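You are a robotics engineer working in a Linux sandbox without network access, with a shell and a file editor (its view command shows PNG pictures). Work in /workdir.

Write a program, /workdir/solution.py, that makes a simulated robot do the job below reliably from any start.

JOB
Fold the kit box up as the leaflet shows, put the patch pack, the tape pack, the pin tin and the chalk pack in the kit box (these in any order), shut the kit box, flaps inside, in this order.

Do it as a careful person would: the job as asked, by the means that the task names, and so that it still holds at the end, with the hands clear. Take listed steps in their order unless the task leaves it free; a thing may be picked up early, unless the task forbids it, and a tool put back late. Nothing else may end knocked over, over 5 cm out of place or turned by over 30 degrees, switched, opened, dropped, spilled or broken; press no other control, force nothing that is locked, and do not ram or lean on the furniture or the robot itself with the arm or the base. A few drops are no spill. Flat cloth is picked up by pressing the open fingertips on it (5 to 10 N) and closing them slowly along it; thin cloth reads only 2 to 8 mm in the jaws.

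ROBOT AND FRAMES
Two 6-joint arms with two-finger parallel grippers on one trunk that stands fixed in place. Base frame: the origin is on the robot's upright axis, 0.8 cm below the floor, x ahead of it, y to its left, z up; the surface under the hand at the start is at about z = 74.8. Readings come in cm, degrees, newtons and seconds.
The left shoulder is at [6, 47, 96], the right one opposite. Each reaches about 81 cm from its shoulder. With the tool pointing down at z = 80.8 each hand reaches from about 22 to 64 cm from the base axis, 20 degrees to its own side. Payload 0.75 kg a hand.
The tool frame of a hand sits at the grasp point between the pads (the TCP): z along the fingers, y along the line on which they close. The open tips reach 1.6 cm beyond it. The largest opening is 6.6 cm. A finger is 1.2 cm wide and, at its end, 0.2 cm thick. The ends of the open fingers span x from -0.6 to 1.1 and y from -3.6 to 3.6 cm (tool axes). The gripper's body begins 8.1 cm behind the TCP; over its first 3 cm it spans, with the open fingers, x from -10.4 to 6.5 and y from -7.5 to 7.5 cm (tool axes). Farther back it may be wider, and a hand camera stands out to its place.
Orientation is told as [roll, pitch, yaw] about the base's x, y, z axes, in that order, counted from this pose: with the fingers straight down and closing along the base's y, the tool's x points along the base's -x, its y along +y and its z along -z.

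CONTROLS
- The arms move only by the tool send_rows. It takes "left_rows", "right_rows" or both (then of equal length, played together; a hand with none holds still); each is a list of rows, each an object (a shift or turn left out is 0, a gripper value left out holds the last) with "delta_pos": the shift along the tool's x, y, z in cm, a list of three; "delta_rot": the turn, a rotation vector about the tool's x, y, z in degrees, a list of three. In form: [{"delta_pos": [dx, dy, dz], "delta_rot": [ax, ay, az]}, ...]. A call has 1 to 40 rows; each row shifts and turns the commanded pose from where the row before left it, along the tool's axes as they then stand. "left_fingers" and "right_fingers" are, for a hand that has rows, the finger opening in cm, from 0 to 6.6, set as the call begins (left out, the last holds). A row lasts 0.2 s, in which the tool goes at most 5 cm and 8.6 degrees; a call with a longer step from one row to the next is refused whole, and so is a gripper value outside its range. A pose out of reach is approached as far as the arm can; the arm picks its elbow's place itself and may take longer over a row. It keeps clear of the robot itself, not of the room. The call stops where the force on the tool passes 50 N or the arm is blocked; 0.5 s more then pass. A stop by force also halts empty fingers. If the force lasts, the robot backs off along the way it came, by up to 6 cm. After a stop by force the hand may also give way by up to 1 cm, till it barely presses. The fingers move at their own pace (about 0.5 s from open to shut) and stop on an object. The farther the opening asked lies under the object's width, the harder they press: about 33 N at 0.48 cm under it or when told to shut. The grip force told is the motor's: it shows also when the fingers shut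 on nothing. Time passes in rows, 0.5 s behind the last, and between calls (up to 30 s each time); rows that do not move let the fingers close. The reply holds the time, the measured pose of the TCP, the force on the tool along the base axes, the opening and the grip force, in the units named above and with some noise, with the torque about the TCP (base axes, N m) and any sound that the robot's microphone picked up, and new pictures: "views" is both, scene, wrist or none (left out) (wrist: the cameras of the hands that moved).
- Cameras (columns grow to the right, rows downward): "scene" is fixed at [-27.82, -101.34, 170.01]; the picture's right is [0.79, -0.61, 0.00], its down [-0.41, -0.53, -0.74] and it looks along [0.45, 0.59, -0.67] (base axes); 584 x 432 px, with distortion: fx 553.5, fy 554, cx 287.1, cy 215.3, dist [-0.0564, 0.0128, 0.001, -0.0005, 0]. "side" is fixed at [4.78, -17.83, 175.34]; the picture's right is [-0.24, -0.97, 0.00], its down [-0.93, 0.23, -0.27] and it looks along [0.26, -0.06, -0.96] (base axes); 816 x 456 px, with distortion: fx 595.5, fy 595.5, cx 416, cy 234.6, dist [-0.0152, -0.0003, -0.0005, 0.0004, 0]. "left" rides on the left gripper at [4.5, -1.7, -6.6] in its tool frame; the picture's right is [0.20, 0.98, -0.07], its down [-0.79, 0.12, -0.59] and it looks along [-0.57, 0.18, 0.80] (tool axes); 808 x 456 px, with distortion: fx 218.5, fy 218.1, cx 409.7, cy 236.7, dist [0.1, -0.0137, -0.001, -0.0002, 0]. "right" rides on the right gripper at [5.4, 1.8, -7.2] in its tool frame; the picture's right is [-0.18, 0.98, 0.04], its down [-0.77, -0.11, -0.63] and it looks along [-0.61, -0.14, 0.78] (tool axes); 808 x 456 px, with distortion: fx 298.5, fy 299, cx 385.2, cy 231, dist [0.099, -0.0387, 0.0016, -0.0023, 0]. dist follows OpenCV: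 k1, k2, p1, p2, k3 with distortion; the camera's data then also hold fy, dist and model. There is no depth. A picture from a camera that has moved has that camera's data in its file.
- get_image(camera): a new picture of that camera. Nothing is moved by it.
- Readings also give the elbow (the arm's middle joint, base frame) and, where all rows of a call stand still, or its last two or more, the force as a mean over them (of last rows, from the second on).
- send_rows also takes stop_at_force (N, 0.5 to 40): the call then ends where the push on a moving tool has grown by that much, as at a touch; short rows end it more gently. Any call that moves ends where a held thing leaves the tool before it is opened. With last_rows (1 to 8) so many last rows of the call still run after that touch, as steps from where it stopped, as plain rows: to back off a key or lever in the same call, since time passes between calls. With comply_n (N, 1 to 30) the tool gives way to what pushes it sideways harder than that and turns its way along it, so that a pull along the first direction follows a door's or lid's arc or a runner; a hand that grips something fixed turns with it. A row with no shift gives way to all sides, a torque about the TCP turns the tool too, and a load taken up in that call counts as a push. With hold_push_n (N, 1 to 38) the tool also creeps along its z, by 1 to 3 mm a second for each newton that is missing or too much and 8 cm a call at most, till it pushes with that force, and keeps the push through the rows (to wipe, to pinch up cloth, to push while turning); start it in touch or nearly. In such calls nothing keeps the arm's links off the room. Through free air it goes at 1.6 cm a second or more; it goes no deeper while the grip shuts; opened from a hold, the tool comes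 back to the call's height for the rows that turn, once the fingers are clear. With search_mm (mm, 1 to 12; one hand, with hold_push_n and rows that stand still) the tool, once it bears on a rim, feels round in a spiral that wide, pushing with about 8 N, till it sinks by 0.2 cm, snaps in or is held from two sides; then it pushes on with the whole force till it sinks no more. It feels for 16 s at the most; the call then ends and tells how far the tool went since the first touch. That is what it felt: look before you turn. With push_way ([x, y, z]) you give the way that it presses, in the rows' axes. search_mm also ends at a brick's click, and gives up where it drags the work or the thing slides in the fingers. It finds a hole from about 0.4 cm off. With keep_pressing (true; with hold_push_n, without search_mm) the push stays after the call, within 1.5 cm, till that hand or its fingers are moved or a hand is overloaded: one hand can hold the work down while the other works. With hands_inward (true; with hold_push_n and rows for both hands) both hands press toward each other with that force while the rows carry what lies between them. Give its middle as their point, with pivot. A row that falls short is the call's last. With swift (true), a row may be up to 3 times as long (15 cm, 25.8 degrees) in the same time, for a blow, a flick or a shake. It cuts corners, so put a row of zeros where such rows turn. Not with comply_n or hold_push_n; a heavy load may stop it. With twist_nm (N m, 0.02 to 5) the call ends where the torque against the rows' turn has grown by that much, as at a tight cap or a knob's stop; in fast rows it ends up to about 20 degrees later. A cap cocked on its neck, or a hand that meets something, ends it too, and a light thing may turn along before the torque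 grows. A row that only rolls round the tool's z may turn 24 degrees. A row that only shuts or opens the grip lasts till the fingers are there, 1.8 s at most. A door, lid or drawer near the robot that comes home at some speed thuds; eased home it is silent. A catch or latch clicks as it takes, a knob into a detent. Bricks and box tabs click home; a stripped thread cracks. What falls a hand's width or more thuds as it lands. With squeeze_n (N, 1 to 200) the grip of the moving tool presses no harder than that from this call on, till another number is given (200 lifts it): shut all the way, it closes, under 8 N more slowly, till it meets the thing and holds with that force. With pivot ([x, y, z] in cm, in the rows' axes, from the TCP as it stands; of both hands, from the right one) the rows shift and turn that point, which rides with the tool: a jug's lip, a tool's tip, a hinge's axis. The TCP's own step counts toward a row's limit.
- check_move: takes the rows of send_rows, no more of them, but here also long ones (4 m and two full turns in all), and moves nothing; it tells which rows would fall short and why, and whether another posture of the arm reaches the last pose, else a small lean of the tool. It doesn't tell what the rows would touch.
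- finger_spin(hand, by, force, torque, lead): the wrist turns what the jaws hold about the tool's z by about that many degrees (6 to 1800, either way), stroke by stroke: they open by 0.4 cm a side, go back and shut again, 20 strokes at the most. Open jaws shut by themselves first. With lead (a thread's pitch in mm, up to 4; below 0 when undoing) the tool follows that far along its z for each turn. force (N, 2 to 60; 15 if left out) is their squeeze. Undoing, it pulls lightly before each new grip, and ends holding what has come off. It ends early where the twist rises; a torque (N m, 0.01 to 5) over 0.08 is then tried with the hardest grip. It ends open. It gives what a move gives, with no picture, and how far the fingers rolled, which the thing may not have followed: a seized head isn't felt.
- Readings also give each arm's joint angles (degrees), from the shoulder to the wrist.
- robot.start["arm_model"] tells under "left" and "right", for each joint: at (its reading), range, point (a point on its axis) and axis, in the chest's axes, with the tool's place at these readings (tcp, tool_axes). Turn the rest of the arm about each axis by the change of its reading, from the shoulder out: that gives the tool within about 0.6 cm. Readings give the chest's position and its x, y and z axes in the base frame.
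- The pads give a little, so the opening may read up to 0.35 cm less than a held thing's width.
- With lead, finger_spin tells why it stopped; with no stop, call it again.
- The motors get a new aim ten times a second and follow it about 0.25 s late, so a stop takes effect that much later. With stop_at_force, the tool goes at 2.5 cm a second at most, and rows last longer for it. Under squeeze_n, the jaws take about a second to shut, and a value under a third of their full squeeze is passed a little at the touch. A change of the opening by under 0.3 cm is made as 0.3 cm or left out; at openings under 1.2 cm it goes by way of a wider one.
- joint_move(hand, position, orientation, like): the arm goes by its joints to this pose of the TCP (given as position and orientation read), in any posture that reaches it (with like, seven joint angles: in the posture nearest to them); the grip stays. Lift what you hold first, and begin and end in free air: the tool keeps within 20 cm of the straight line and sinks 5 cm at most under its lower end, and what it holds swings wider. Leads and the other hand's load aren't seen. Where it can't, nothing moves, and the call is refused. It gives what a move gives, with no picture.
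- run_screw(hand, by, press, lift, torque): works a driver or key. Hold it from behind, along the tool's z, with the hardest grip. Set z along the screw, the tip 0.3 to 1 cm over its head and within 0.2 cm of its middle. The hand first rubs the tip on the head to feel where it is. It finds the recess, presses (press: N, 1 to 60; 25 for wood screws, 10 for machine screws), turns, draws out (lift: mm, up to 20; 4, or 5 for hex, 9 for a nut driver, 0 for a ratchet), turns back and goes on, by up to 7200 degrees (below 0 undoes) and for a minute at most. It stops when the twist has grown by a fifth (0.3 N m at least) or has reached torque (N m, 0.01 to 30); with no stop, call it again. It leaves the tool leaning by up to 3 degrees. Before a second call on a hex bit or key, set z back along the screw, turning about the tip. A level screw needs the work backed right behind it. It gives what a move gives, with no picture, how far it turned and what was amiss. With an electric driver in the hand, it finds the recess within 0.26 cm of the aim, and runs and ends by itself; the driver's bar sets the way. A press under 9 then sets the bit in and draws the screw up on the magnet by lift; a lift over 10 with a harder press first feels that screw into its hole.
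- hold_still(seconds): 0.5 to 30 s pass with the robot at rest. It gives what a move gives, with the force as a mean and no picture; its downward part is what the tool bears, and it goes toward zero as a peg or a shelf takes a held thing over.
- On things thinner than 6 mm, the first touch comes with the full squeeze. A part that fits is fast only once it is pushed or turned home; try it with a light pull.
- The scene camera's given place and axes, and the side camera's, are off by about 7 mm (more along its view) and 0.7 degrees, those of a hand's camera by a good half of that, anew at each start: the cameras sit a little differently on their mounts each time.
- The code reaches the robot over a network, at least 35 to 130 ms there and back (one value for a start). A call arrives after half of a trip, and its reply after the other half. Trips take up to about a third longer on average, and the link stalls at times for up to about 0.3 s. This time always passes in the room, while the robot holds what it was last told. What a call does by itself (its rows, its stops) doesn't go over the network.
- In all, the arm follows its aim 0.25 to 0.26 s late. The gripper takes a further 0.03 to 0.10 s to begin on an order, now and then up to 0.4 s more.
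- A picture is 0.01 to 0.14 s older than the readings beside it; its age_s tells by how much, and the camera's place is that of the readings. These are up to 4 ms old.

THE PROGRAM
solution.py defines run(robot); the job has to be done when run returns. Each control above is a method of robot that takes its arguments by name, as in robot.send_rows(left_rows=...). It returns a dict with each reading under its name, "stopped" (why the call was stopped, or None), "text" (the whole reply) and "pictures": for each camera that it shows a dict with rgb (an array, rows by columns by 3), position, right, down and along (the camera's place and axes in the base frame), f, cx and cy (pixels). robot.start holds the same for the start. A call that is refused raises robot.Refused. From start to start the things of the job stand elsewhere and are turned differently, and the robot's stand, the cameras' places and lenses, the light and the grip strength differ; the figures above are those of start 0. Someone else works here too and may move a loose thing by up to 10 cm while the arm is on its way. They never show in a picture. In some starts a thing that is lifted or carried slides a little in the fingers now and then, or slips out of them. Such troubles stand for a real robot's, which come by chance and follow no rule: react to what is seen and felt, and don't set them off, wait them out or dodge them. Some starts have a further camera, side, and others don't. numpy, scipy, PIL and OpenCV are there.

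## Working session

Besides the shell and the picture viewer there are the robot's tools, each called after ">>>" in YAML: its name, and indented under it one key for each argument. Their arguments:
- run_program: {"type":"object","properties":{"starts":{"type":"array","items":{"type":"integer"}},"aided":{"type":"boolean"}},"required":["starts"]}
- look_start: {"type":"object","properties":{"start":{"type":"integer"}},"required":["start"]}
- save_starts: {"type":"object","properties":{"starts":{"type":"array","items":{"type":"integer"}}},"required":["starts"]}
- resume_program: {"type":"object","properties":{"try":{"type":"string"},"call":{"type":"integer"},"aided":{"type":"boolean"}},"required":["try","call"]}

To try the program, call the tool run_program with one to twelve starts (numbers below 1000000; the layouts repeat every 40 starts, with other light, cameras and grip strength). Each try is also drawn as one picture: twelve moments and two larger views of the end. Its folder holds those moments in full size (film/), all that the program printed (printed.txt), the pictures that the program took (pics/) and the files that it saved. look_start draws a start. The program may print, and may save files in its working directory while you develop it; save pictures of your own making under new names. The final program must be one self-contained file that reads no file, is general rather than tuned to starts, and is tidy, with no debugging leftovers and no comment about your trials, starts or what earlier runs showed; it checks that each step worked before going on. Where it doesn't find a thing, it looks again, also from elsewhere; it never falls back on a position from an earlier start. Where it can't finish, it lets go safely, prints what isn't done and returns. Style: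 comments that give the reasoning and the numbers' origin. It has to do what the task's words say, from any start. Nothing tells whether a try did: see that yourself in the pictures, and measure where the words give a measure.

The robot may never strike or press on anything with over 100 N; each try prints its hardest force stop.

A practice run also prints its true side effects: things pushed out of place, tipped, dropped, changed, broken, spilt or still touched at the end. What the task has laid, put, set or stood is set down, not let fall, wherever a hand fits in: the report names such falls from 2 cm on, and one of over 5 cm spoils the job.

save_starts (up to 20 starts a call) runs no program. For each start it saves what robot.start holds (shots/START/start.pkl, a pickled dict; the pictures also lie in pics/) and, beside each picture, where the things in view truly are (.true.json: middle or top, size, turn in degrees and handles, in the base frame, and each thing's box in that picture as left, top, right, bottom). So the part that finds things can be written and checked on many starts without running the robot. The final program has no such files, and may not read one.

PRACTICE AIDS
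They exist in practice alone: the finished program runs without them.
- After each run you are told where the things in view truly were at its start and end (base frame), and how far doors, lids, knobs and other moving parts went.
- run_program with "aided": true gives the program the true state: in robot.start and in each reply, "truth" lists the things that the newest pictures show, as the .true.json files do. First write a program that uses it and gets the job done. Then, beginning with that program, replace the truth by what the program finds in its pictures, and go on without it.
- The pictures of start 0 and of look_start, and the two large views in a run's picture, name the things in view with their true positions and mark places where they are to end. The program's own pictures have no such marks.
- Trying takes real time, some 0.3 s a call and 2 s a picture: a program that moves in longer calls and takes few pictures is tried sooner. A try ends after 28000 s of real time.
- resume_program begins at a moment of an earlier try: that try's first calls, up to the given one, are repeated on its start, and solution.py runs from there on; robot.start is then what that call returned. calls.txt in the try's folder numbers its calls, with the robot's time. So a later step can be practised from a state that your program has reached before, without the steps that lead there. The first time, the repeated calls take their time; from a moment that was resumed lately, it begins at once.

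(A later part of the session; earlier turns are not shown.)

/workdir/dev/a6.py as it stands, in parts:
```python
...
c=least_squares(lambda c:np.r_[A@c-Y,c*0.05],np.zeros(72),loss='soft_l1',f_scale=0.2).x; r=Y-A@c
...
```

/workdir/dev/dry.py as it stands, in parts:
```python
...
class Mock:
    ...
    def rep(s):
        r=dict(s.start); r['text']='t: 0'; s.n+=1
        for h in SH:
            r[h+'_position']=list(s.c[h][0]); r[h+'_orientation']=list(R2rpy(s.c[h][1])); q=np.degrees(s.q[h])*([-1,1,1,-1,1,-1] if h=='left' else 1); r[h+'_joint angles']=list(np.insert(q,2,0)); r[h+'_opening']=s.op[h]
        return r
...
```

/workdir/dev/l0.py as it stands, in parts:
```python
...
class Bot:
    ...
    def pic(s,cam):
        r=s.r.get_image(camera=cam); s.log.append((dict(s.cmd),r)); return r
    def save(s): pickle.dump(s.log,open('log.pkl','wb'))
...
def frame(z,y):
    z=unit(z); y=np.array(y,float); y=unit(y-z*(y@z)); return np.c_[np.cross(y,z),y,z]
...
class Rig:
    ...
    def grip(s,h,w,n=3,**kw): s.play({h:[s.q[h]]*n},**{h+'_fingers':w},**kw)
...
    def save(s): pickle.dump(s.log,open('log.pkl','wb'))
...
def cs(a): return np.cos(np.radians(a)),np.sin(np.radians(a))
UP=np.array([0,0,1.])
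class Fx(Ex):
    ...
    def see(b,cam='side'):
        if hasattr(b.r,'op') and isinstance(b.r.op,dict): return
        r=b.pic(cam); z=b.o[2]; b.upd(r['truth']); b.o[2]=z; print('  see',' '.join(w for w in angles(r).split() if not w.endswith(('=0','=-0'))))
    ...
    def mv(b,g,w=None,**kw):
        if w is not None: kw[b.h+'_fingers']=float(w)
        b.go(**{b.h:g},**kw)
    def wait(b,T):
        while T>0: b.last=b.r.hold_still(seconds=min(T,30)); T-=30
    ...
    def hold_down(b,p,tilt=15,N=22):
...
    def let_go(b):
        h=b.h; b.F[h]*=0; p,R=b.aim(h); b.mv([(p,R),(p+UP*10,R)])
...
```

```bash
cd /workdir/dev; cat mot0.py; cat e15.py e17.py e18.py; cat mk.sh; cat dry.py
```

```text
COMP=np.array([.8,.15,.12,.85,.32,3.5]); SAG=np.array([0,-.152,-.114,-.75,-.3,0]); BAND=np.array([.1,.166,.38,.18,.23,.2]); BANDG=np.array([0,.094,0,0,0,0])
def slerp(a,b,t): return a[0]+(b[0]-a[0])*t, a[1]@Rot.from_rotvec(Rot.from_matrix(a[1].T@b[1]).as_rotvec()*t).as_matrix()
class Rig:
    """poses are (fingertip point, axes) in true world"""
    def __init__(s,robot,off):
        s.r=robot; s.last=robot.start; s.off={h:np.radians(off[h]) for h in SH}; s.cmd={}; s.q={}; s.side={}; s.bias={}; s.log=[]; s.F={h:np.zeros(3) for h in SH}
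        for h in SH:
            p=np.array(s.last[h+'_position'])+[0,0,1]
            s.last=robot.joint_move(hand=h,position=p.tolist(),orientation=[0,0,0]); s.cmd[h]=(p,R_DOWN)
            s.q[h]=s.mq(h); s.side[h]=np.zeros(6); s.bias[h]=np.zeros(6)
    def mq(s,h): 
        q=joints(h,s.last); return q
    def tip(s,h,q): p,R=fk(h,q+s.off[h]); return p+R@TIP,R
    def at(s,h): return s.tip(h,s.mq(h))
    def aim(s,h): return s.tip(h,s.q[h])
    def solve(s,h,pose,near):
        q=ik(h,pose[0]-pose[1]@TIP,pose[1],near+s.off[h])
        if q is None: raise RuntimeError('reach %s %s'%(h,pose[0]))
        return q-s.off[h]
    def go(s,left=None,right=None,step=2.5,turn=6.5,still=0,settle=0,**kw):
        G={h:[s.aim(h)]+(g if isinstance(g,list) else [g]) for h,g in (('left',left),('right',right)) if g is not None}
        Q={h:[s.q[h]] for h in G}
        for k in range(1,len(next(iter(G.values())))):
            n=max(1,*[int(np.ceil(max(np.linalg.norm(g[k][0]-g[k-1][0])/step,np.degrees(Rot.from_matrix(g[k][1].T@g[k-1][1]).magnitude())/turn))) for g in G.values()])
            for h,g in G.items():
                for i in range(1,n+1): Q[h].append(s.solve(h,slerp(g[k-1],g[k],i/n),Q[h][-1]))
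        s.play({h:q[1:]+q[-1:]*still for h,q in Q.items()},**kw)
        for _ in range(settle):
            H=[h for h in G if np.linalg.norm(s.at(h)[0]-s.aim(h)[0])>0.12]
            if not H: break
            for h in H:
                e=np.degrees(s.q[h]-s.mq(h)); flip=(e*s.side[h]<0)&(np.abs(e)>0.12); s.side[h][flip]=np.sign(e[flip]); s.bias[h]+=0.7*e
            s.play({h:[s.q[h]] for h in H})
        return s.last
    def play(s,Q,**kw):
        C={h:[s.cmd[h]] for h in Q}
        for k in range(len(next(iter(Q.values())))):
            G={}
            for h in Q:
                q=Q[h][k]; dq=np.degrees(q-s.q[h]); s.side[h]=np.clip(s.side[h]+dq/0.1,-1,1); s.bias[h]*=np.exp(-np.abs(dq).max()/15); s.q[h]=q; g=grav(h,q)
                G[h]=(C[h][-1],fk(h,q+np.radians(SAG*g+s.side[h]*(BAND+BANDG*np.abs(g))+s.bias[h]+COMP*(jac(h,q)[:3].T@s.F[h])/100)))
            n=max(1,*[int(np.ceil(max(np.linalg.norm(b[0]-a[0])/3.5,np.degrees(Rot.from_matrix(a[1].T@b[1]).magnitude())/8.3))) for a,b in G.values()])
            for h,(a,b) in G.items(): C[h]+=[slerp(a,b,(i+1)/n) for i in range(n)]
        import re
        while len(C[h])>1:
            args=dict(kw); n=min(40,len(C[h])-1)
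            if len(C[h])>41: args.pop('views',None)
            for h,c in C.items(): args[h+'_rows']=[{'delta_pos':(a[1].T@(b[0]-a[0])).tolist(),'delta_rot':np.degrees(Rot.from_matrix(a[1].T@b[1]).as_rotvec()).tolist()} for a,b in zip(c[:n],c[1:])]
            s.last=s.r.send_rows(**args)
            extra=[l for l in s.last['text'].split('\n') if not l.startswith(('left','right','t:','chest','stops so'))]
            if extra: print('  !!',[e[:90] for e in extra])
            if s.last['stopped']:
                m=re.search(r'row (\d+)',s.last['text']); n=int(m.group(1)) if m else n
                for h in Q:
                    if h in s.last['text'].split('stopped in')[-1][:30] or len(Q)==1: s.cmd[h]=s.guess(h)
                    else: s.cmd[h]=s.guess(h)
                if 'held thing' not in s.last['text']:
                    for h in Q: s.q[h]=s.mq(h)
                    break
                for h in Q: g=C[h][n]; C[h]=[slerp(s.cmd[h],g,t) for t in (0,1/3,2/3)]+C[h][n:]
            else:
                for h in Q: C[h]=C[h][n:]; s.cmd[h]=C[h][0]
                s.log.append((dict(s.cmd),{k:v for k,v in s.last.items() if k!='pictures'}))
    def guess(s,h):
        q=s.mq(h); J=jac(h,q); tau=J[:3].T@s.last[h+'_wrist_force']/100+J[3:].T@s.last[h+'_moment']
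        return fk(h,q+np.radians(SAG*grav(h,q)-COMP*tau))
    def grip(s,h,w,n=3,**kw): s.play({h:[s.q[h]]*n},**{h+'_fingers':w},**kw)
    def pic(s,cam): return s.r.get_image(camera=cam)
    def save(s): pickle.dump(s.log,open('log.pkl','wb'))
MOCK=np.array([0,-10,0])*(__import__("os").environ.get("DRY")=="1")
OFF21={'left':[-0.46,-0.16,0.13,-1.21,-1.75,-0.29],'right':[-0.68,0.08,-0.01,-0.5,2.03,-1.41]}
class Ex(Rig):
    def __init__(s,robot):
        super().__init__(robot,OFF21); s.upd(robot.start['truth'])
    def upd(s,tr):
        x=truth_box(tr)
        if x: s.o=x[0]+MOCK+[-0.18,-0.44,0.1]; s.B=x[1]@Rz(np.radians(-1.07))
    def P(s,p,R): return (s.o+s.B@np.array(p,float), s.B@R)
    def loc(s,h): return s.B.T@(s.at(h)[0]-s.o)
    def st(s,tag,h='right',cam=None):
        print(tag,h[0],s.loc(h),'e',s.B.T@(s.at(h)[0]-s.aim(h)[0]),'F',np.round(s.B.T@np.array(s.last[h+'_wrist_force'])),'op',s.last[h+'_opening'],angles(s.pic(cam)) if cam else '')
    def A(s,cam='side'): return ' '.join(w for w in angles(s.pic(cam)).split() if not w.endswith(('=0','=-0')))
def cs(a): return np.cos(np.radians(a)),np.sin(np.radians(a))
UP=np.array([0,0,1.])
class Fx(Ex):
    h='right'
    def rep(b,tag,pic=True):
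        h=b.h; print(tag,b.last[h+'_opening'],b.last[h+'_gripper_force'],np.round(b.B.T@b.last[h+'_wrist_force']),b.B.T@(b.at(h)[0]-b.aim(h)[0]),b.A('side' if pic is True else pic) if pic else '')
    def see(b,cam='side'):
        if hasattr(b.r,'op') and isinstance(b.r.op,dict): return
        r=b.pic(cam); z=b.o[2]; b.upd(r['truth']); b.o[2]=z; print('  see',' '.join(w for w in angles(r).split() if not w.endswith(('=0','=-0'))))
    def reg(b,N): h=b.h; b.F[h][2]=np.clip(b.F[h][2]-0.7*(N-b.last[h+'_wrist_force'][2]),-2*N,0)
    def mv(b,g,w=None,**kw):
        if w is not None: kw[b.h+'_fingers']=float(w)
        b.go(**{b.h:g},**kw)
    def wait(b,T):
        while T>0: b.last=b.r.hold_still(seconds=min(T,30)); T-=30
    def anchor(b,pose,w,N,above=8):
        p,R=pose; b.mv((p+UP*above,R),w); b.mv((p+UP*0.6,R),settle=2); b.mv(pose,step=0.3); b.F[b.h]=-UP*N*0.7; b.mv(pose); b.reg(N); b.mv(pose)
    def lever(b,hinge,out,w0,d,flip,top=50,N=25,T=4,wide=0):
        h=b.h; al=np.cross(UP,out)
        def U(a): return out*cs(a)[0]+UP*cs(a)[1]
        def Rr(phi): return frame(np.cross(al,U(phi)),flip*U(phi))
        def Q(d,phi,w,z=0.25): return b.P(hinge-out*d+UP*z+U(phi)*w/2,Rr(phi))
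        if wide: b.mv([Q(d-wide,0,w0,10),Q(d-wide,0,w0,1.0),Q(d,0,w0,0.9)],w0,step=1.5); b.rep('aligned')
        b.anchor(Q(d,-2,w0),w0,N,0.6 if wide else 10); b.grip(h,0,n=6,squeeze_n=10); b.rep('squeeze',0)
        b.mv(Q(d+0.15,-2,b.last[h+'_opening']),still=2)
        for f in range(10,top+1,10):
            b.reg(N); b.mv([Q(d+0.15,x,b.last[h+'_opening']) for x in np.arange(f-7.5,f+1,2.5)])
        b.rep('lifted'); b.wait(T)
        b.F[h]*=0.4; b.mv(Q(d,top,w0),w0,still=2); b.mv([Q(d,x,w0) for x in range(top-5,-1,-5)]); b.F[h]*=0; b.mv(Q(d,0,w0,0.5))
        return U,Rr
    def fold(b,hinge,out,W,flip=-1,d=0.9,top=135):
        h=b.h; hinge=np.array(hinge,float); out=np.array(out,float)
        U,Rr=b.lever(hinge,out,min(6.6,W+d+0.4),d,flip)
        hB=W*cs(28)[1]-0.35
        def E(a): return b.P(hinge+UP*0.15+U(a)*W-UP*hB-out*(hB/np.tan(np.radians(a))+0.2)/2,Rr(0))
        def G(a): return b.P(hinge+UP*0.15+U(a)*(W-hB),Rr(a-90))
        b.mv(E(28),0,squeeze_n=18,still=4); b.mv([E(x) for x in (45,62,90)],0,step=0.25)
        b.grip(h,0,squeeze_n=200); b.rep('gripped',0); assert b.last[h+'_opening']>0.1
        b.mv([G(x) for x in range(90,top+1,5)]); b.rep('over'); b.wait(8)
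        b.mv([G(x) for x in range(top,84,-5)]); b.grip(h,3); p,R=b.aim(h); b.mv((p+UP*6,R)); b.see()
    def ear(b,sx,sy,flip,T=6,top=143,N=22,v=0):
        h=b.h; H=np.array([8.65*sx,7.81*sy,0])
        def D(a): c,s=cs(a); return np.array([-s*sx,c*sy,0])
        A=H+D(top)*3.0+D(top+90)*0.15+UP*0.28
        def Q(a,w,z=0,t=3):
            u=D(a-90)*cs(t)[0]+UP*cs(t)[1]; dn=D(a-90)*cs(t)[1]-UP*cs(t)[0]; c,s=cs(np.interp(a,[45,90,105,137],[-18,-5,3,18]))
            return b.P(A+u*w/2+UP*(z+0.6*abs(s)),frame(dn*c-D(a)*s,flip*u))
        b.anchor(Q(45,6.6),6.6,N)
        for a,w in ((58,6.6),(72,6.3),(86,5.4),(100,4.4),(113,3.2),(top-11,1.9),(top,0.6)):
            b.reg(N); b.mv(Q(a,w),w); b.rep('ear %d'%a,bool(v) or a==top)
        b.wait(T)
        for a,w in ((top-11,1.9),(113,3.2),(100,4.4),(86,4.4)):
            b.reg(N); b.mv(Q(a,w),w); b.rep('back %d'%a,bool(v))
        b.F[h]*=0; b.mv([Q(a,w,0.3),Q(a,w,8)]); b.see()
    def drag(b,xy,yaw,N=14):
        h=b.h; Rl=frame(-UP,[0,1,0]); b.anchor(b.P([0,-3,0.28],Rl),6.6,N); a=b.aim(h)
        b.o=np.r_[xy,b.o[2]]; b.B=Rz(np.radians(yaw)); g=b.P([0,-3,0.28],Rl); n=int(np.linalg.norm(a[0]-g[0])/3)+1
        for i in range(n): b.reg(N); b.mv(slerp(a,g,(i+1)/n),step=0.6); b.rep('drag',0)
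        b.F[h]*=0; b.mv([g,(g[0]+UP*8,g[1])]); b.see()
    def hold_down(b,p,tilt=15,N=22):
        h=b.h; R=frame([0,cs(tilt)[1],-cs(tilt)[0]],[1,0,0]); b.anchor(b.P(p,R),6.6,N); b.reg(N); b.mv(b.aim(h)); b.rep('anchor',0)
    def let_go(b):
        h=b.h; b.F[h]*=0; p,R=b.aim(h); b.mv([(p,R),(p+UP*10,R)])
    def front(b):
        out=np.array([0,1.,0])
        def U(a): return out*cs(a)[0]+UP*cs(a)[1]
        def G(f,T,s=2.5): return b.P(out*8.16+UP*0.15+U(f)*5.98+U(T)*s,frame(-U(T),U(T-90)))
        def K(Y,z,t,w): return b.P(out*Y+UP*z-U(-t)*w/2,frame(-U(90-t),U(-t)))
        b.h='right'; b.hold_down([0,-4.5,0.28],17); b.see(); b.h=h='left'
        b.mv([K(17,12,20,6.6),K(16,4,45,6.6),K(14.8,0.8,45,6.6)],6.6); b.mv(K(12.3,0.9,45,6.6),step=0.6); b.rep('under')
        for f in (40,55,70,90):
            p=out*8.16+UP*0.15+U(f)*4.2+U(f-90)*0.15; b.mv(K(p[1],p[2],45,6.6),step=0.6); b.rep('fw %d'%f)
        for z,t,w in ((3.8,45,4.2),(3.6,30,3.6),(3.2,15,3.2),(2.5,0,2.8),(1.5,0,2.4),(1.5,0,1.6),(1.5,0,0)):
            b.mv(K(8.3,z,t,max(w,1)),w,step=0.4,turn=3,still=2); b.rep('fork %s %s %s'%(z,t,w))
        b.wait(3); b.grip(h,3); b.rep('open'); b.mv(K(9.3,10,0,3)); b.see('left')
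        b.h='right'; b.let_go(); b.see()
def run(robot):
    b=Fx(robot); h='right'; t0=time.time()
    b.drag([38,-21],-5); b.fold([8.65,-2,0],[1,0,0],5.3)
    b.fold([-8.65,-2,0],[-1,0,0],5.3,flip=1)
    b.fold([0,13.6,0],[0,1,0],5.6,flip=1,d=0.7,top=140)
    b.ear(1,1,1); b.ear(-1,1,1)
    print('real',time.time()-t0)
def run(robot):
    b=Fx(robot); h='right'; t0=time.time()
    b.ear(1,1,1); b.ear(-1,1,1); p,R=b.aim(h); b.mv((p+UP*3,R_DOWN)); b.ear(1,-1,-1); b.ear(-1,-1,-1)
    b.drag([35,-8],-5); b.mv(b.P([0,-15,12],frame(-UP,[-1,0,0]))); b.see()
    b.front()
    print('real',time.time()-t0)
def run(robot):
    b=Fx(robot); h='right'; t0=time.time(); Y=np.array([0,1.,0])
    b.lever(Y*8.16,Y,6.6,0.7,1,wide=2.3); p,R=b.aim(h); b.mv((p+UP*11,R)); b.see()
    b.drag([34,-8],-5); b.mv(b.P([0,-4,12],frame(-UP,[1,0,0]))); b.see()
    b.front()
    print('real',time.time()-t0)
cd /workdir/dev; cat lib0.py kin0.py cam0.py vis0.py mot0.py > l0.py; cat l0.py $1 > ../solution.py; python3 -m py_compile ../solution.py
# kinematics-only stand-in for the robot: catches reach and row-limit errors before a real try
import sys,runpy,json,glob,io,contextlib,os
from l0 import *
from a4 import load
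class Mock:
    class Refused(Exception): pass
    def __init__(s,i):
        s.start,T=load(i); s.start['truth']=list(T.values()); s.c={h:(np.array(s.start[h+'_position']),R_DOWN) for h in SH}; s.q={h:joints(h,s.start) for h in SH}; s.op={h:6.6 for h in SH}; s.n=0; s.t=0
    def rep(s):
        r=dict(s.start); r['text']='t: 0'; s.n+=1
        for h in SH:
            r[h+'_position']=list(s.c[h][0]); r[h+'_orientation']=list(R2rpy(s.c[h][1])); q=np.degrees(s.q[h])*([-1,1,1,-1,1,-1] if h=='left' else 1); r[h+'_joint angles']=list(np.insert(q,2,0)); r[h+'_opening']=s.op[h]
        return r
    def set(s,h,p,R):
        q=ik(h,p,R,s.q[h]); assert q is not None,'reach'
        d=np.degrees(q)
        if (d<[-175,-104,2,-175,-105,-175]).any() or (d>[175,70,178,175,126,175]).any(): print('LIMIT call',s.n+1,h,d,file=sys.stderr)
        if np.degrees(np.abs(q-s.q[h])).max()>25: print('JUMP call',s.n+1,h,d,file=sys.stderr)
        s.c[h]=(p,R); s.q[h]=q
    def joint_move(s,hand,position,orientation,like=None): s.set(hand,np.array(position),rpy2R(orientation)); return s.rep()
    def send_rows(s,**k):
        for h in SH:
            s.op[h]=max(0.2,k.get(h+'_fingers',s.op[h]))
            for r in k.get(h+'_rows',[]):
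                assert np.linalg.norm(r['delta_pos'])<=5 and np.linalg.norm(r['delta_rot'])<=8.6,r
                p,R=s.c[h]; s.set(h,p+R@r['delta_pos'],R@Rot.from_rotvec(np.radians(r['delta_rot'])).as_matrix())
        s.t+=0.6+0.2*len(k.get('left_rows',k.get('right_rows')))
        return s.rep()
    def get_image(s,camera): return s.rep()
    def hold_still(s,seconds): return s.rep()
m=Mock(int(sys.argv[1])); f=runpy.run_path('../solution.py')['run']; os.chdir('/tmp')
with contextlib.redirect_stdout(io.StringIO()): f(m)
print('dry ok',m.n,'calls',int(m.t),'s')
```

View /workdir/start0/pics/000_side.png

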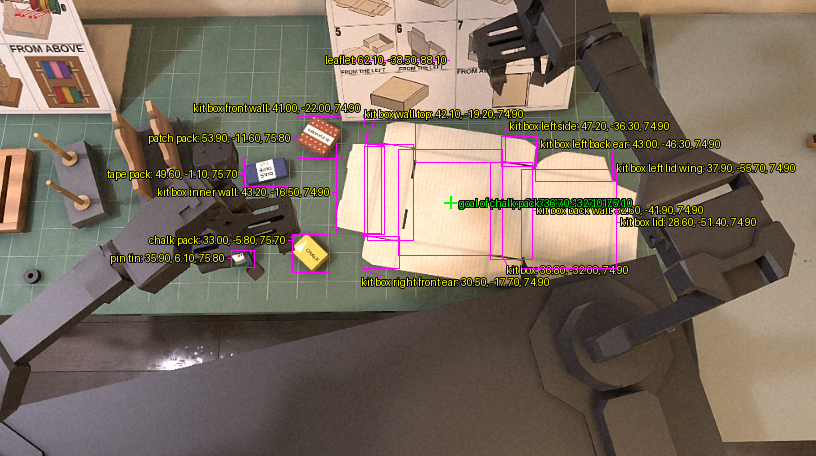

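View /workdir/start0/pics/000_scene.png

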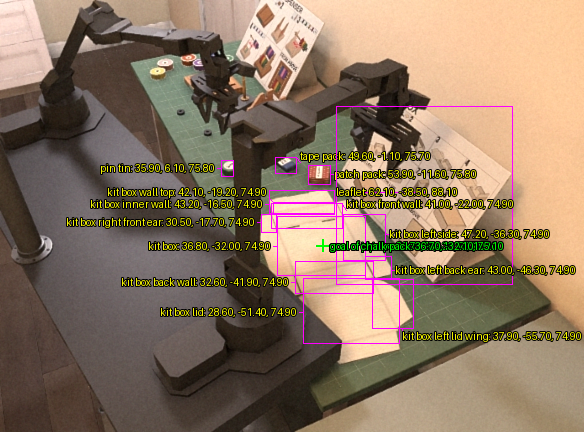

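```bash
cd /workdir; ls runs/025_start21 runs/025_start21/film runs/025_start21/pics | head -80; cat runs/025_start21/printed.txt; tail -50 runs/025_start21/calls.txt
```

```text
runs/025_start21:
calls.txt
film
film.png
pics
printed.txt
solution.py

runs/025_start21/film:
00_311s.png
01_311s.png
02_329s.png
03_329s.png
04_347s.png
05_347s.png
06_368s.png
07_368s.png
08_389s.png
09_389s.png
10_407s.png
11_407s.png

runs/025_start21/pics:
224_side.json
224_side.png
228_side.json
228_side.png
243_side.json
243_side.png
250_side.json
250_side.png
262_side.json
262_side.png
265_side.json
265_side.png
273_side.json
273_side.png
276_side.json
276_side.png
278_side.json
278_side.png
280_side.json
280_side.png
282_side.json
282_side.png
284_side.json
284_side.png
286_side.json
286_side.png
289_side.json
289_side.png
291_side.json
291_side.png
293_side.json
293_side.png
295_side.json
295_side.png
297_side.json
297_side.png
299_side.json
299_side.png
302_side.json
302_side.png
304_left.json
304_left.png
306_side.json
306_side.png
aligned 6.57 0.2 [ 3.  6. -2.] [-0.07  0.13  0.01] box [37.2, -20.1, 73.6] y174.0 t0 iw=74 lbe=75 lfe=75 ls=77 rbe=76 rfe=79 rs=75 wt=4
squeeze 5.6 8.3 [-2. -5. 26.] [-0.04 -0.11 -0.15] 
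lifted 5.45 7.5 [-4. -8. 33.] [-0.22 -0.04  0.3 ] box [37.1, -20.5, 73.6] y174.0 t0 fw=51 iw=86 lbe=75 lfe=76 ls=76 rbe=76 rfe=79 rs=75 wt=9
  see box [37.2, -20.4, 73.6] y174.0 t0 fw=20 iw=75 lbe=75 lfe=76 ls=76 rbe=76 rfe=79 rs=75 wt=4
drag 6.5 0.1 [-1. -7. 12.] [ 0.65 -0.84 -0.07] 
drag 6.5 0.0 [ 1. -7. 13.] [ 0.9  -1.04 -0.07] 
drag 6.5 0.0 [ 1. -5. 12.] [ 1.06 -0.97 -0.09] 
drag 6.48 0.1 [ 1. -7. 15.] [ 1.25 -1.13 -0.11] 
drag 6.5 0.0 [ 1. -8. 16.] [ 1.37 -1.06 -0.09] 
  see box [35.5, -8.7, 73.6] y175.0 t0 fw=22 iw=75 lbe=75 lfe=75 ls=76 rbe=76 rfe=79 rs=75 wt=4
  see box [35.5, -8.7, 73.6] y175.0 t0 fw=22 iw=75 lbe=75 lfe=75 ls=76 rbe=76 rfe=79 rs=75 wt=4
anchor 6.55 0.1 [-1. -3. 22.] [ 0.17  0.13 -0.11] 
  see box [35.5, -8.7, 73.6] y175.0 t0 fw=22 lbe=72 lfe=75 ls=76 rbe=76 rfe=79 rs=75 wt=4
under 6.59 0.1 [-2.  2.  2.] [-0.    0.02 -0.06] box [35.5, -8.7, 73.6] y175.0 t0 fw=22 iw=75 lbe=72 lfe=75 ls=76 rbe=76 rfe=79 rs=75 wt=4
fw 40 6.59 0.1 [ 1. -1. -4.] [-0.08  0.21 -0.44] box [35.5, -8.7, 73.6] y175.0 t0 fw=37 iw=75 lbe=72 lfe=75 ls=76 rbe=76 rfe=79 rs=75 wt=4
fw 55 6.59 0.1 [-2.  1. -4.] [-0.06  0.34 -0.44] box [35.5, -8.7, 73.6] y175.0 t0 fw=47 iw=75 lbe=72 lfe=75 ls=76 rbe=76 rfe=79 rs=75 wt=4
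fw 70 6.59 0.0 [-5.  6. -1.] [ 0.02  0.53 -0.39] box [35.5, -8.7, 73.6] y175.0 t0 fw=60 iw=75 lbe=72 lfe=79 ls=74 rbe=76 rfe=80 rs=75 wt=4
fw 90 6.59 0.1 [-5.  7.  4.] [ 0.06  0.36 -0.23] box [35.5, -8.7, 73.6] y175.0 t0 fw=84 iw=74 lbe=72 lfe=88 ls=74 rbe=76 rfe=88 rs=74 wt=4
fork 3.8 45 4.2 4.24 1.1 [-0.  2.  7.] [0.26 0.05 0.37] box [35.5, -8.7, 73.6] y175.0 t0 fw=88 iw=72 lbe=72 lfe=89 ls=76 rbe=76 rfe=90 rs=75 wt=2
fork 3.6 30 3.6 3.63 0.2 [-2.  5. 10.] [ 0.27 -0.19  0.98] box [35.5, -8.7, 73.6] y175.0 t0 fw=92 iw=78 lbe=72 lfe=96 ls=77 rbe=76 rfe=97 rs=77 wt=5
fork 3.2 15 3.2 3.21 0.0 [-11.  14.  21.] [ 0.38 -0.26  1.9 ] box [35.5, -8.7, 73.6] y175.0 t0 fw=92 iw=83 lbe=72 lfe=97 ls=78 rbe=76 rfe=97 rs=78 wt=8
fork 2.5 0 2.8 2.98 7.7 [-13.  16.  28.] [ 0.51 -0.46  3.12] box [35.6, -8.8, 73.6] y175.0 t0 fw=92 iw=89 lbe=72 lfe=97 ls=80 rbe=76 rfe=97 rs=80 wt=9
fork 1.5 0 2.4 2.93 17.3 [-10.  14.  42.] [ 0.58 -0.63  3.97] box [35.6, -8.8, 73.6] y174.0 t0 fw=91 iw=95 lbe=72 lfe=96 ls=80 rbe=75 rfe=96 rs=80 wt=7
fork 1.5 0 1.6 2.34 24.5 [-8. 11. 26.] [ 0.55 -0.71  3.86] box [35.6, -8.8, 73.6] y174.0 t0 fw=91 iw=105 lbe=72 lfe=93 ls=81 rbe=75 rfe=93 rs=81 wt=2
fork 1.5 0 0 1.88 32.6 [-7.  9. 25.] [ 0.61 -0.76  3.9 ] box [35.6, -8.8, 73.6] y174.0 t0 fw=91 iw=111 lbe=72 lfe=92 ls=82 rbe=75 rfe=92 rs=82 wt=1
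open 2.94 0.1 [ 0.  1. 11.] [ 0.79 -0.72  3.06] box [35.7, -8.9, 73.6] y174.0 t0 fw=91 iw=113 lbe=72 lfe=91 ls=83 rbe=75 rfe=91 rs=83 wt=14
  see box [35.6, -8.8, 73.6] y175.0 t0 fw=52 iw=75 lbe=72 lfe=79 ls=80 rbe=75 rfe=80 rs=79 wt=4
  see box [35.6, -8.9, 73.6] y175.0 t0 fw=52 iw=75 lbe=72 lfe=79 ls=80 rbe=75 rfe=80 rs=79 wt=4
real 122.27974581718445
217 354.4 s send_rows
218 356.0 s send_rows
219 357.5 s send_rows
220 359.1 s send_rows
221 360.7 s send_rows
222 362.3 s send_rows
223 363.9 s send_rows
224 363.9 s get_image
225 367.6 s send_rows
226 367.7 s get_image
227 368.9 s send_rows
228 370.2 s send_rows
229 371.0 s send_rows
230 372.2 s send_rows
231 373.0 s send_rows
232 373.8 s send_rows
233 374.5 s send_rows
234 374.6 s get_image
235 378.0 s send_rows
236 379.6 s send_rows
237 379.7 s get_image
238 381.1 s send_rows
239 381.1 s get_image
240 382.1 s send_rows
241 382.2 s get_image
242 383.4 s send_rows
243 383.4 s get_image
244 384.6 s send_rows
245 384.7 s get_image
246 386.7 s send_rows
247 386.8 s get_image
248 388.8 s send_rows
249 388.8 s get_image
250 391.0 s send_rows
251 391.1 s get_image
252 393.3 s send_rows
253 393.4 s get_image
254 394.9 s send_rows
255 395.0 s get_image
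256 396.9 s send_rows
257 397.0 s get_image
258 398.4 s send_rows
259 398.4 s get_image
260 402.0 s hold_still
261 403.4 s send_rows
262 403.5 s get_image
263 404.9 s send_rows
264 404.9 s get_image
265 406.7 s send_rows
266 406.8 s get_image
```

View /workdir/runs/025_start21/film.png

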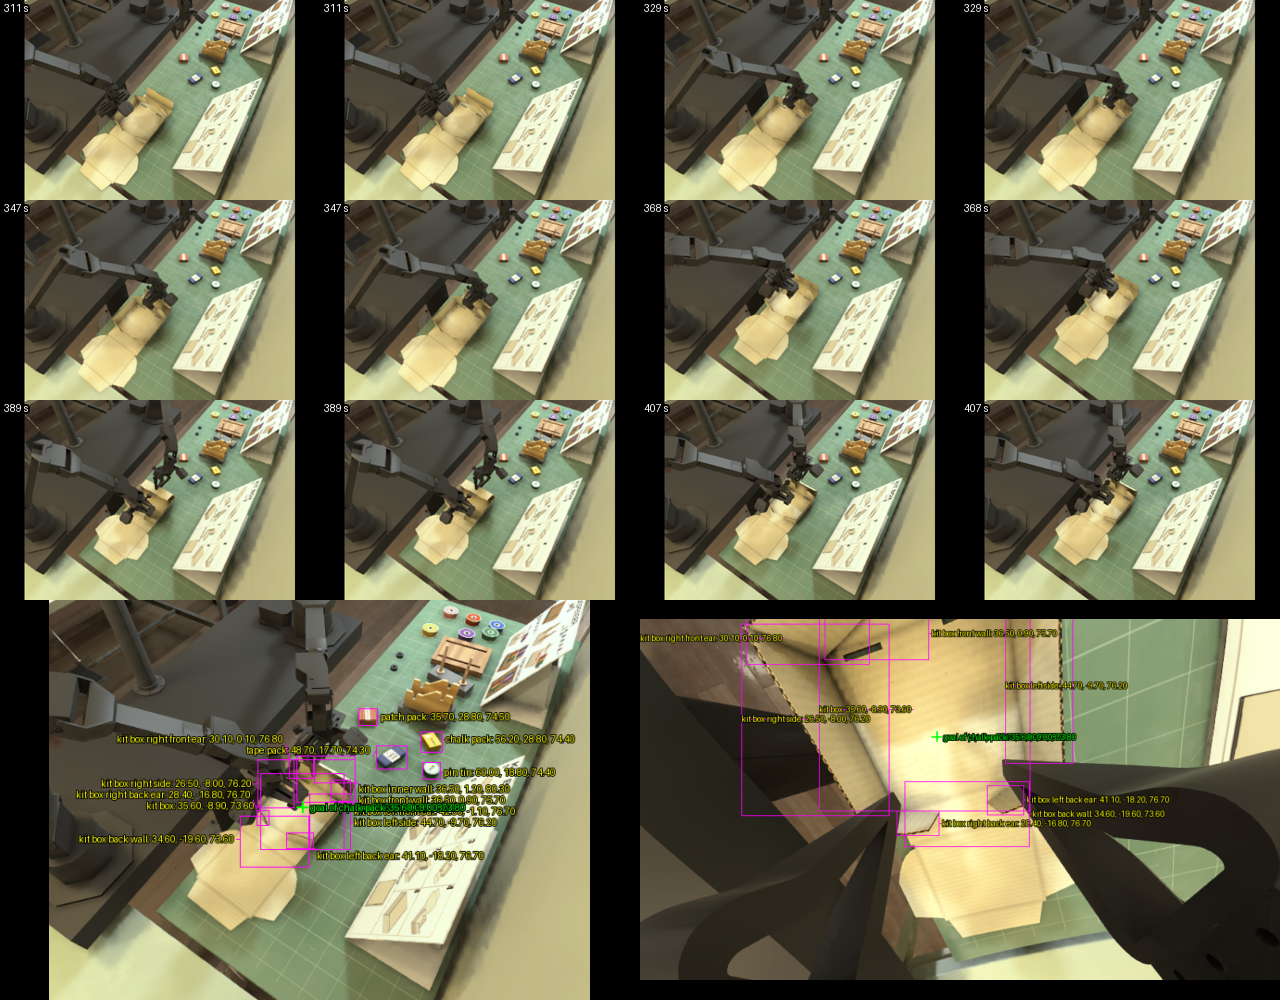

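```bash
cd /workdir; cat dev/mont.py; grep -n "over\|see" runs/013_start21/printed.txt runs/014_start21/printed.txt | head -30; cat runs/013_start21/printed.txt | cut -c1-150 | head -50; python3 -c "
from PIL import Image
a=Image.open('runs/025_start21/pics/297_side.png'); print(a.size)
b=Image.open('runs/025_start21/pics/304_left.png'); c=Image.open('runs/025_start21/film/10_407s.png'); print(c.size)
m=Image.new('RGB',(1600,900)); m.paste(a,(0,0)); m.paste(b,(800,0)); m.paste(c,(0,450)); m.save('pics/m.png')"
```

```text
import sys,glob
from PIL import Image, ImageDraw
def mont(files,out,cols=2,w=800):
    ims=[Image.open(f).convert('RGB') for f in files]
    h=int(w*ims[0].size[1]/ims[0].size[0])
    M=Image.new('RGB',(w*cols,h*((len(ims)+cols-1)//cols)))
    for j,(im,f) in enumerate(zip(ims,files)):
        s=min(w/im.size[0],h/im.size[1]); im=im.resize((int(im.size[0]*s),int(im.size[1]*s)),Image.LANCZOS)
        ImageDraw.Draw(im).text((3,3),f.split('/')[-1],fill=(255,255,0))
        M.paste(im,((j%cols)*w,(j//cols)*h))
    M.save(out)
if __name__=='__main__':
    mont(sys.argv[3:],'/workdir/pics/m.png',int(sys.argv[1]),int(sys.argv[2]))
runs/013_start21/printed.txt:10:over [ 7.01 -3.06  3.33] [ 4.  5. -2.] box [35.9, -9.6, 73.6] y170.0 t0 ls=8 rfe=1 rs=1
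runs/013_start21/printed.txt:12:over [ 5.69 -3.07  2.03] [0. 1. 2.] box [35.9, -9.6, 73.6] y170.0 t0 ls=8 rfe=1 rs=1
runs/013_start21/printed.txt:14:over [ 4.94 -2.99  1.09] [1. 1. 1.] box [35.9, -9.6, 73.6] y170.0 t0 ls=8 rfe=1 rs=1
press r [11.03 -2.14 -0.01] e [-0.12 -0.14 -0.14] F [ 1.  1. 20.] op 6.59 
squeeze r [10.92 -2.11  0.04] e [-0.23 -0.11 -0.1 ] F [-1. -2. 20.] op 6.17 
10 6.02 [4. 6. 6.] [-0.09 -0.22 -0.14] box [38.5, -10.6, 73.6] y169.0 t0 ls=10
20 5.91 [3. 3. 8.] [-0.06 -0.22 -0.11] box [38.5, -10.6, 73.6] y169.0 t0 ls=20
35 3.38 [ 0.  1. -0.] [-0.41 -0.41 -0.49] box [38.3, -10.6, 73.6] y169.0 t0 ls=10
55 0.0 [1. 1. 1.] [-0.54 -0.93 -1.74] box [38.3, -10.6, 73.6] y169.0 t0 ls=10
rel box [37.8, -10.3, 73.8] y169.0 t1 ls=2
90 [ 8.86 -3.04  3.66] [ 4.  3. -4.] box [35.9, -9.6, 73.6] y170.0 t0 ls=8 rfe=1 rs=1
rel box [35.9, -9.6, 73.6] y170.0 t0 ls=8 rfe=1 rs=1
over [ 7.01 -3.06  3.33] [ 4.  5. -2.] box [35.9, -9.6, 73.6] y170.0 t0 ls=8 rfe=1 rs=1
rel box [35.9, -9.6, 73.6] y170.0 t0 ls=8 rfe=1 rs=1
over [ 5.69 -3.07  2.03] [0. 1. 2.] box [35.9, -9.6, 73.6] y170.0 t0 ls=8 rfe=1 rs=1
rel box [35.9, -9.6, 73.6] y170.0 t0 ls=8 rfe=1 rs=1
over [ 4.94 -2.99  1.09] [1. 1. 1.] box [35.9, -9.6, 73.6] y170.0 t0 ls=8 rfe=1 rs=1
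rel box [35.9, -9.6, 73.6] y170.0 t0 ls=8 rfe=1 rs=1
wait box [35.9, -9.6, 73.6] y169.0 t0 ls=8 rfe=1 rs=1
(816, 456)
(640, 400)
```

View /workdir/pics/m.png

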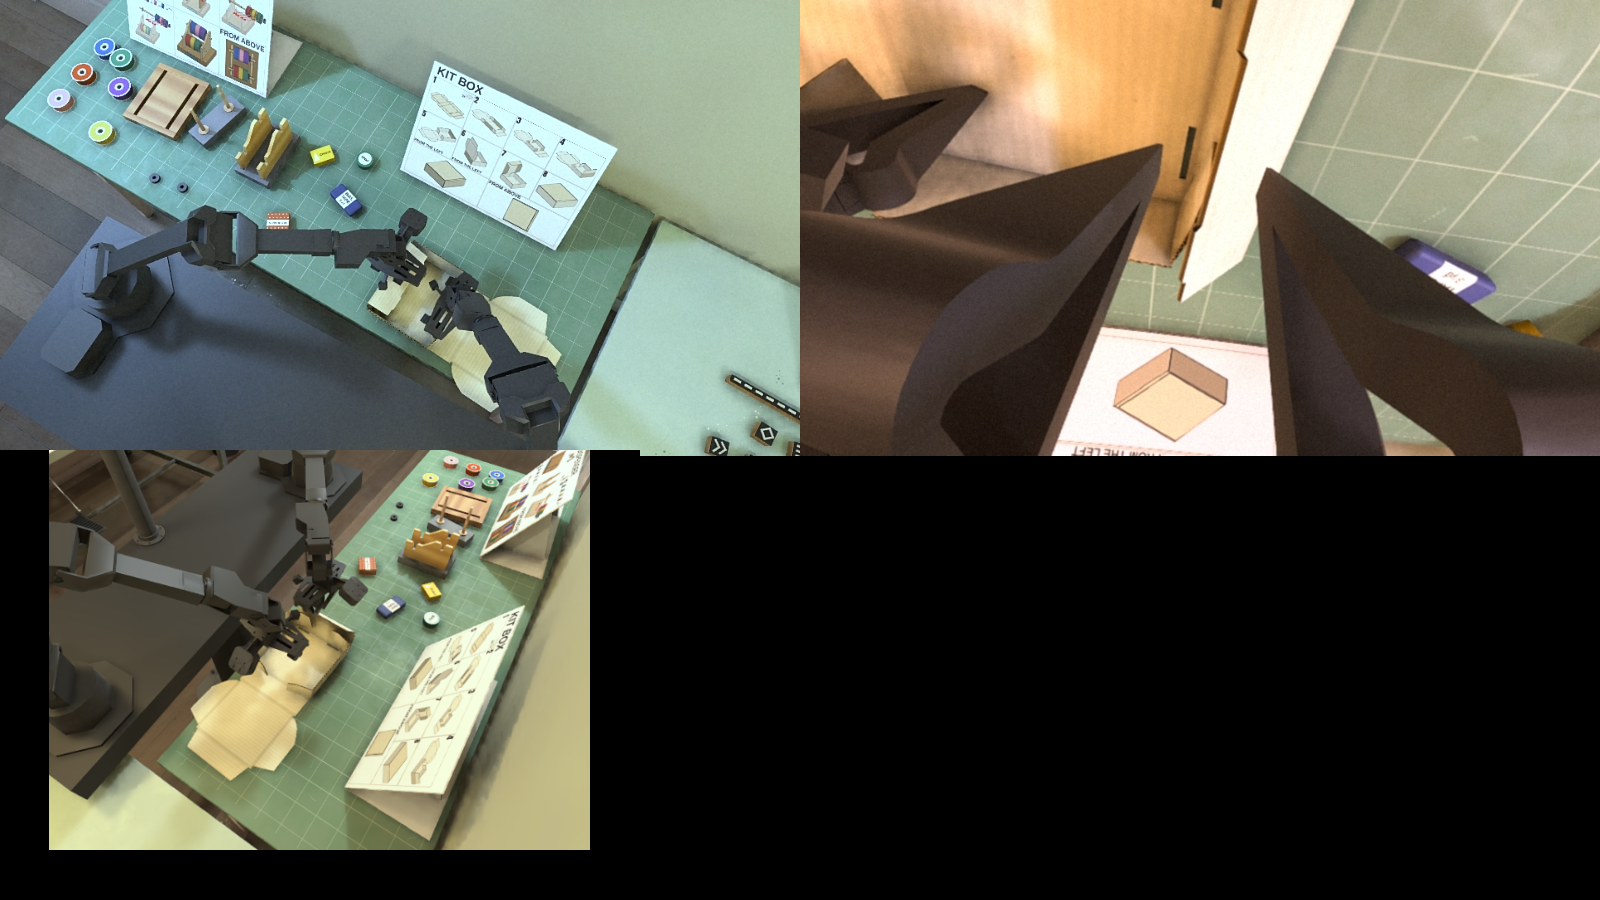

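```bash
cd /workdir; for r in 017 018; do echo == $r; cut -c1-160 runs/${r}_start21/printed.txt | grep -E "s=1[0-9][0-9]|s=[678][0-9]" | head -24; done; tail -22 dev/e13.py; grep -n "" runs/025_start21/calls.txt | sed -n '188,216p' | tr '\n' ';'
```

```text
== 017
50 5.57 8.5 [ 2.  1. 31.] [-0.01  0.23  0.05] [-0.12 -0.18 -0.08] box [38.5, -10.6, 73.6] y169.0 t0 ls=61
held 5.57 8.5 [ 2.  1. 31.] [-0.01  0.23  0.05] [-0.12 -0.18 -0.08] box [38.4, -10.6, 73.6] y169.0 t0 ls=61
close 70 1.35 9.6 [-1. -0.  2.] [-0.13  0.27  0.  ] [0. 0. 0.] box [38.7, -10.6, 73.6] y169.0 t0 ls=60
close 90 0.42 7.8 [ 5.  5. -2.] [-0.13  0.23  0.  ] [0.41 0.42 0.88] box [38.4, -10.1, 74.1] y170.0 t2 ls=79 rs=1
135 0.42 8.0 [1. 0. 2.] [ 0.02  0.23 -0.06] [0.34 0.36 0.75] box [38.7, -10.2, 73.8] y169.0 t1 ls=125 rs=1
at90 0.34 5.0 [-4. -5.  1.] [ 0.   -0.02  0.01] [0.32 0.27 0.61] box [38.6, -10.3, 73.9] y169.0 t2 ls=84 rs=1
rel 3.53 0.0 [-2. -2.  0.] [-0.   -0.04  0.  ] [0.36 0.38 0.75] box [38.6, -10.3, 73.6] y170.0 t0 ls=67 rs=1
again 0.19 33.4 [-5. -5.  5.] [0.21 0.06 0.08] [0.18 0.62 1.08] box [38.8, -9.9, 73.6] y170.0 t0 ls=89 rs=1
135 0.19 32.8 [0. 1. 2.] [0.06 0.23 0.02] [0.29 0.43 0.77] box [40.1, -9.7, 73.6] y168.0 t0 ls=135 rs=1
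held 0.19 32.8 [0. 1. 2.] [0.06 0.23 0.02] [0.29 0.43 0.77] box [40.1, -9.8, 73.6] y168.0 t0 lbe=-1 lfe=-1 ls=135 rs=1
rel 3.48 0.0 [-1. -0.  2.] [-0.06  0.03  0.02] [0.64 0.44 1.05] box [39.8, -9.7, 73.6] y169.0 t0 lbe=-1 lfe=-1 ls=80 rs=1
145 0.25 33.0 [-0.  0.  4.] [0.07 0.45 0.18] [0.4  0.49 0.98] box [41.2, -9.2, 73.7] y168.0 t1 lbe=-5 lfe=-5 ls=140 rs=1
B 2.98 0.5 [-1. -4.  4.] [ 0.05 -0.15  0.04] [0.76 0.46 1.16] box [40.1, -8.9, 73.6] y168.0 t0 lbe=-1 lfe=-1 ls=118 rs=1
160 2.94 0.0 [ 1. -0.  7.] [-0.15 -0.03  0.07] [0.7  0.54 1.26] box [40.1, -8.9, 73.6] y168.0 t0 lbe=-1 lfe=-1 ls=129 rs=1
170 2.94 0.1 [ 0. -1.  8.] [-0.18  0.02  0.02] [0.7  0.51 1.34] box [40.1, -8.9, 73.6] y168.0 t0 lbe=-1 lfe=-1 ls=135 rs=1
180 2.91 0.0 [-0. -2. 11.] [-0.18  0.    0.  ] [0.85 0.59 1.7 ] box [40.1, -8.9, 73.6] y168.0 t0 lbe=-1 lfe=-1 ls=136 rs=1
press 2.89 0.0 [-0. -1. 21.] [-0.26 -0.09  0.01] [0.82 0.54 1.56] box [40.1, -8.9, 73.6] y168.0 t0 lbe=-4 lfe=-3 ls=138 rs=1
back 4.98 0.0 [ 4.  6. -2.] [-0.06  0.08 -0.01] [0.37 0.34 0.91] box [37.7, -8.9, 73.6] y169.0 t0 lbe=-1 lfe=-1 ls=81 rs=1
up 4.98 0.1 [ 0.  1. -2.] [ 0.07 -0.09  0.05] [0.34 0.17 0.84] box [37.7, -8.9, 73.6] y169.0 t0 lbe=-1 lfe=-1 ls=81 rs=1
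wait 4.98 0.1 [ 0.  1. -2.] [ 0.07 -0.09  0.05] [0.34 0.17 0.84] box [37.7, -8.9, 73.6] y169.0 t0 lbe=-1 lfe=-1 ls=81 rs=1
== 018
    b.go(right=[Q(d,x,6.6) for x in range(45,-1,-5)]); rep('back'); b.F[h]*=0; b.go(right=Q(d,0,6.6,0.5)); rep('free')
    a=ang(); hB=W*cs(a)[1]+0.15-0.5
    def E(a,w): return P(hinge+up*0.15+U(a)*W-up*hB-out*w/2,Rr(0))
    def G(a,s=W): return P(hinge+up*0.15+U(a)*(s-hB),Rr(a-90))
    for x in (40,55,70,90):
        w=hB/np.tan(np.radians(x))+0.2; b.go(right=E(x,w),right_fingers=w if x<90 else 0,squeeze_n=30,still=1); rep('close %d'%x)
    def cycle(top,wait,back):
        b.go(right=[G(x) for x in range(90,top+1,5)]); rep(top)
        if wait: robot.hold_still(seconds=wait); rep('held')
        b.go(right=[G(x) for x in range(top,89,-5)]); rep('at90')
        b.grip(h,3.5); rep('rel'); a=ang()
        b.go(right=G(90),right_fingers=0,still=4); rep('again'); ang()
    cycle(135,0,70); cycle(135,30,70)
    b.go(right=[G(x) for x in range(90,146,5)]); rep(145)
    def Bt(a,phi,w): return P(hinge+up*0.15+U(a)*(W-hB)+U(a-90)*0.15-U(phi)*w/2,Rr(phi))
    b.go(right=Bt(145,45,1.0),right_fingers=1.0); b.go(right=Bt(145,25,2.0),right_fingers=2.0); b.go(right=Bt(145,0,3.0),right_fingers=3.0); rep('B')
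    b.go(right=Bt(150,-15,3.0))
    for x in (160,170,180): b.go(right=Bt(x,-15,3.0)); rep(x)
    b.F[h]=-up*15; b.go(right=Bt(180,-15,3.0)); rep('press'); b.F[h]*=0
    b.go(right=[Bt(x,-15+(180-x)/6,5.0) for x in range(170,79,-10)],right_fingers=5); rep('back')
    p,R=b.aim(h); b.go(right=(p+up*7,R)); rep('up')
    robot.hold_still(seconds=30); rep('wait')
188:188 310.7 s get_image;189:189 311.5 s joint_move;190:190 312.5 s joint_move;191:191 317.7 s send_rows;192:192 317.8 s get_image;193:193 318.6 s send_rows;194:194 319.4 s send_rows;195:195 320.1 s send_rows;196:196 321.3 s send_rows;197:197 322.1 s send_rows;198:198 322.9 s send_rows;199:199 329.4 s send_rows;200:200 330.6 s send_rows;201:201 332.0 s send_rows;202:202 333.4 s send_rows;203:203 334.8 s send_rows;204:204 336.3 s send_rows;205:205 337.7 s send_rows;206:206 337.7 s get_image;207:207 342.3 s hold_still;208:208 343.7 s send_rows;209:209 346.3 s send_rows;210:210 347.0 s send_rows;211:211 348.6 s send_rows;212:212 348.7 s get_image;213:213 350.7 s send_rows;214:214 351.8 s send_rows;215:215 352.8 s send_rows;216:216 353.6 s send_rows;
```

```bash
cd /workdir/dev; cat > e19.py <<'EOF'
def run(robot):
    b=Fx(robot); t0=time.time(); out=np.array([0,1.,0])
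    def U(a): return out*cs(a)[0]+UP*cs(a)[1]
    def K(Y,z,t,w): return b.P(out*Y+UP*z-U(-t)*w/2,frame(-U(90-t),U(-t)))
    b.see(); b.h='right'; b.hold_down([0,-4.5,0.28],17); b.see(); b.h=h='left'
    b.mv([K(17,12,20,6.6),K(16,4,45,6.6),K(14.8,0.8,45,6.6)],6.6); b.mv(K(12.3,0.9,45,6.6),step=0.6)
    P=[out*8.16+UP*0.15+U(f)*4.2+U(f-90)*0.15 for f in (40,55,70,90)]
    b.mv([K(p[1],p[2],45,6.6) for p in P],step=0.6); b.rep('fw')
    for z,t,w in ((3.8,45,4.6),(3.6,30,4.2),(3.4,22,4.0)):
        b.mv(K(8.5,z,t,max(w,1)),w,step=0.4,turn=3,still=2); b.rep('fork %s %s %s'%(z,t,w))
    b.pic('left')
    for i in range(6): b.wait(8); b.rep('wait')
    b.pic('left')
    for z,t,w in ((3.2,15,3.7),(3.0,5,3.4)):
        b.mv(K(8.6,z,t,max(w,1)),w,step=0.4,turn=3,still=2); b.rep('fork %s %s %s'%(z,t,w))
        for i in range(3): b.wait(8); b.rep('wait')
    b.pic('left')
    for z,t,w in ((2.5,0,2.8),(1.5,0,2.4),(1.5,0,1.6),(1.5,0,0)):
        b.mv(K(8.5,z,t,max(w,1)),w,step=0.4,turn=3,still=2); b.rep('fork %s %s %s'%(z,t,w))
        b.wait(5); b.rep('wait')
    b.pic('left')
    b.grip(h,3); b.rep('open'); b.mv(K(9.3,10,0,3)); b.see('left')
    b.h='right'; b.let_go(); b.see()
    print('real',time.time()-t0)
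EOF
sh mk.sh e19.py; python3 dry.py 21
```

```text
Traceback (most recent call last):
  File "/workdir/dev/dry.py", line 32, in <module>
    with contextlib.redirect_stdout(io.StringIO()): f(m)
                                                    ~^^^
  File "../solution.py", line 301, in run
    b.mv(K(8.5,z,t,max(w,1)),w,step=0.4,turn=3,still=2); b.rep('fork %s %s %s'%(z,t,w))
    ~~~~^^^^^^^^^^^^^^^^^^^^^^^^^^^^^^^^^^^^^^^^^^^^^^^
  File "../solution.py", line 219, in mv
    b.go(**{b.h:g},**kw)
    ~~~~^^^^^^^^^^^^^^^^
  File "../solution.py", line 150, in go
    for i in range(1,n+1): Q[h].append(s.solve(h,slerp(g[k-1],g[k],i/n),Q[h][-1]))
                                       ~~~~~~~^^^^^^^^^^^^^^^^^^^^^^^^^^^^^^^^^^^
  File "../solution.py", line 142, in solve
    if q is None: raise RuntimeError('reach %s %s'%(h,pose[0]))
                  ^^^^^^^^^^^^^^^^^^^^^^^^^^^^^^^^^^^^^^^^^^^^^
RuntimeError: reach left [39.66 -4.17 76.32]
```

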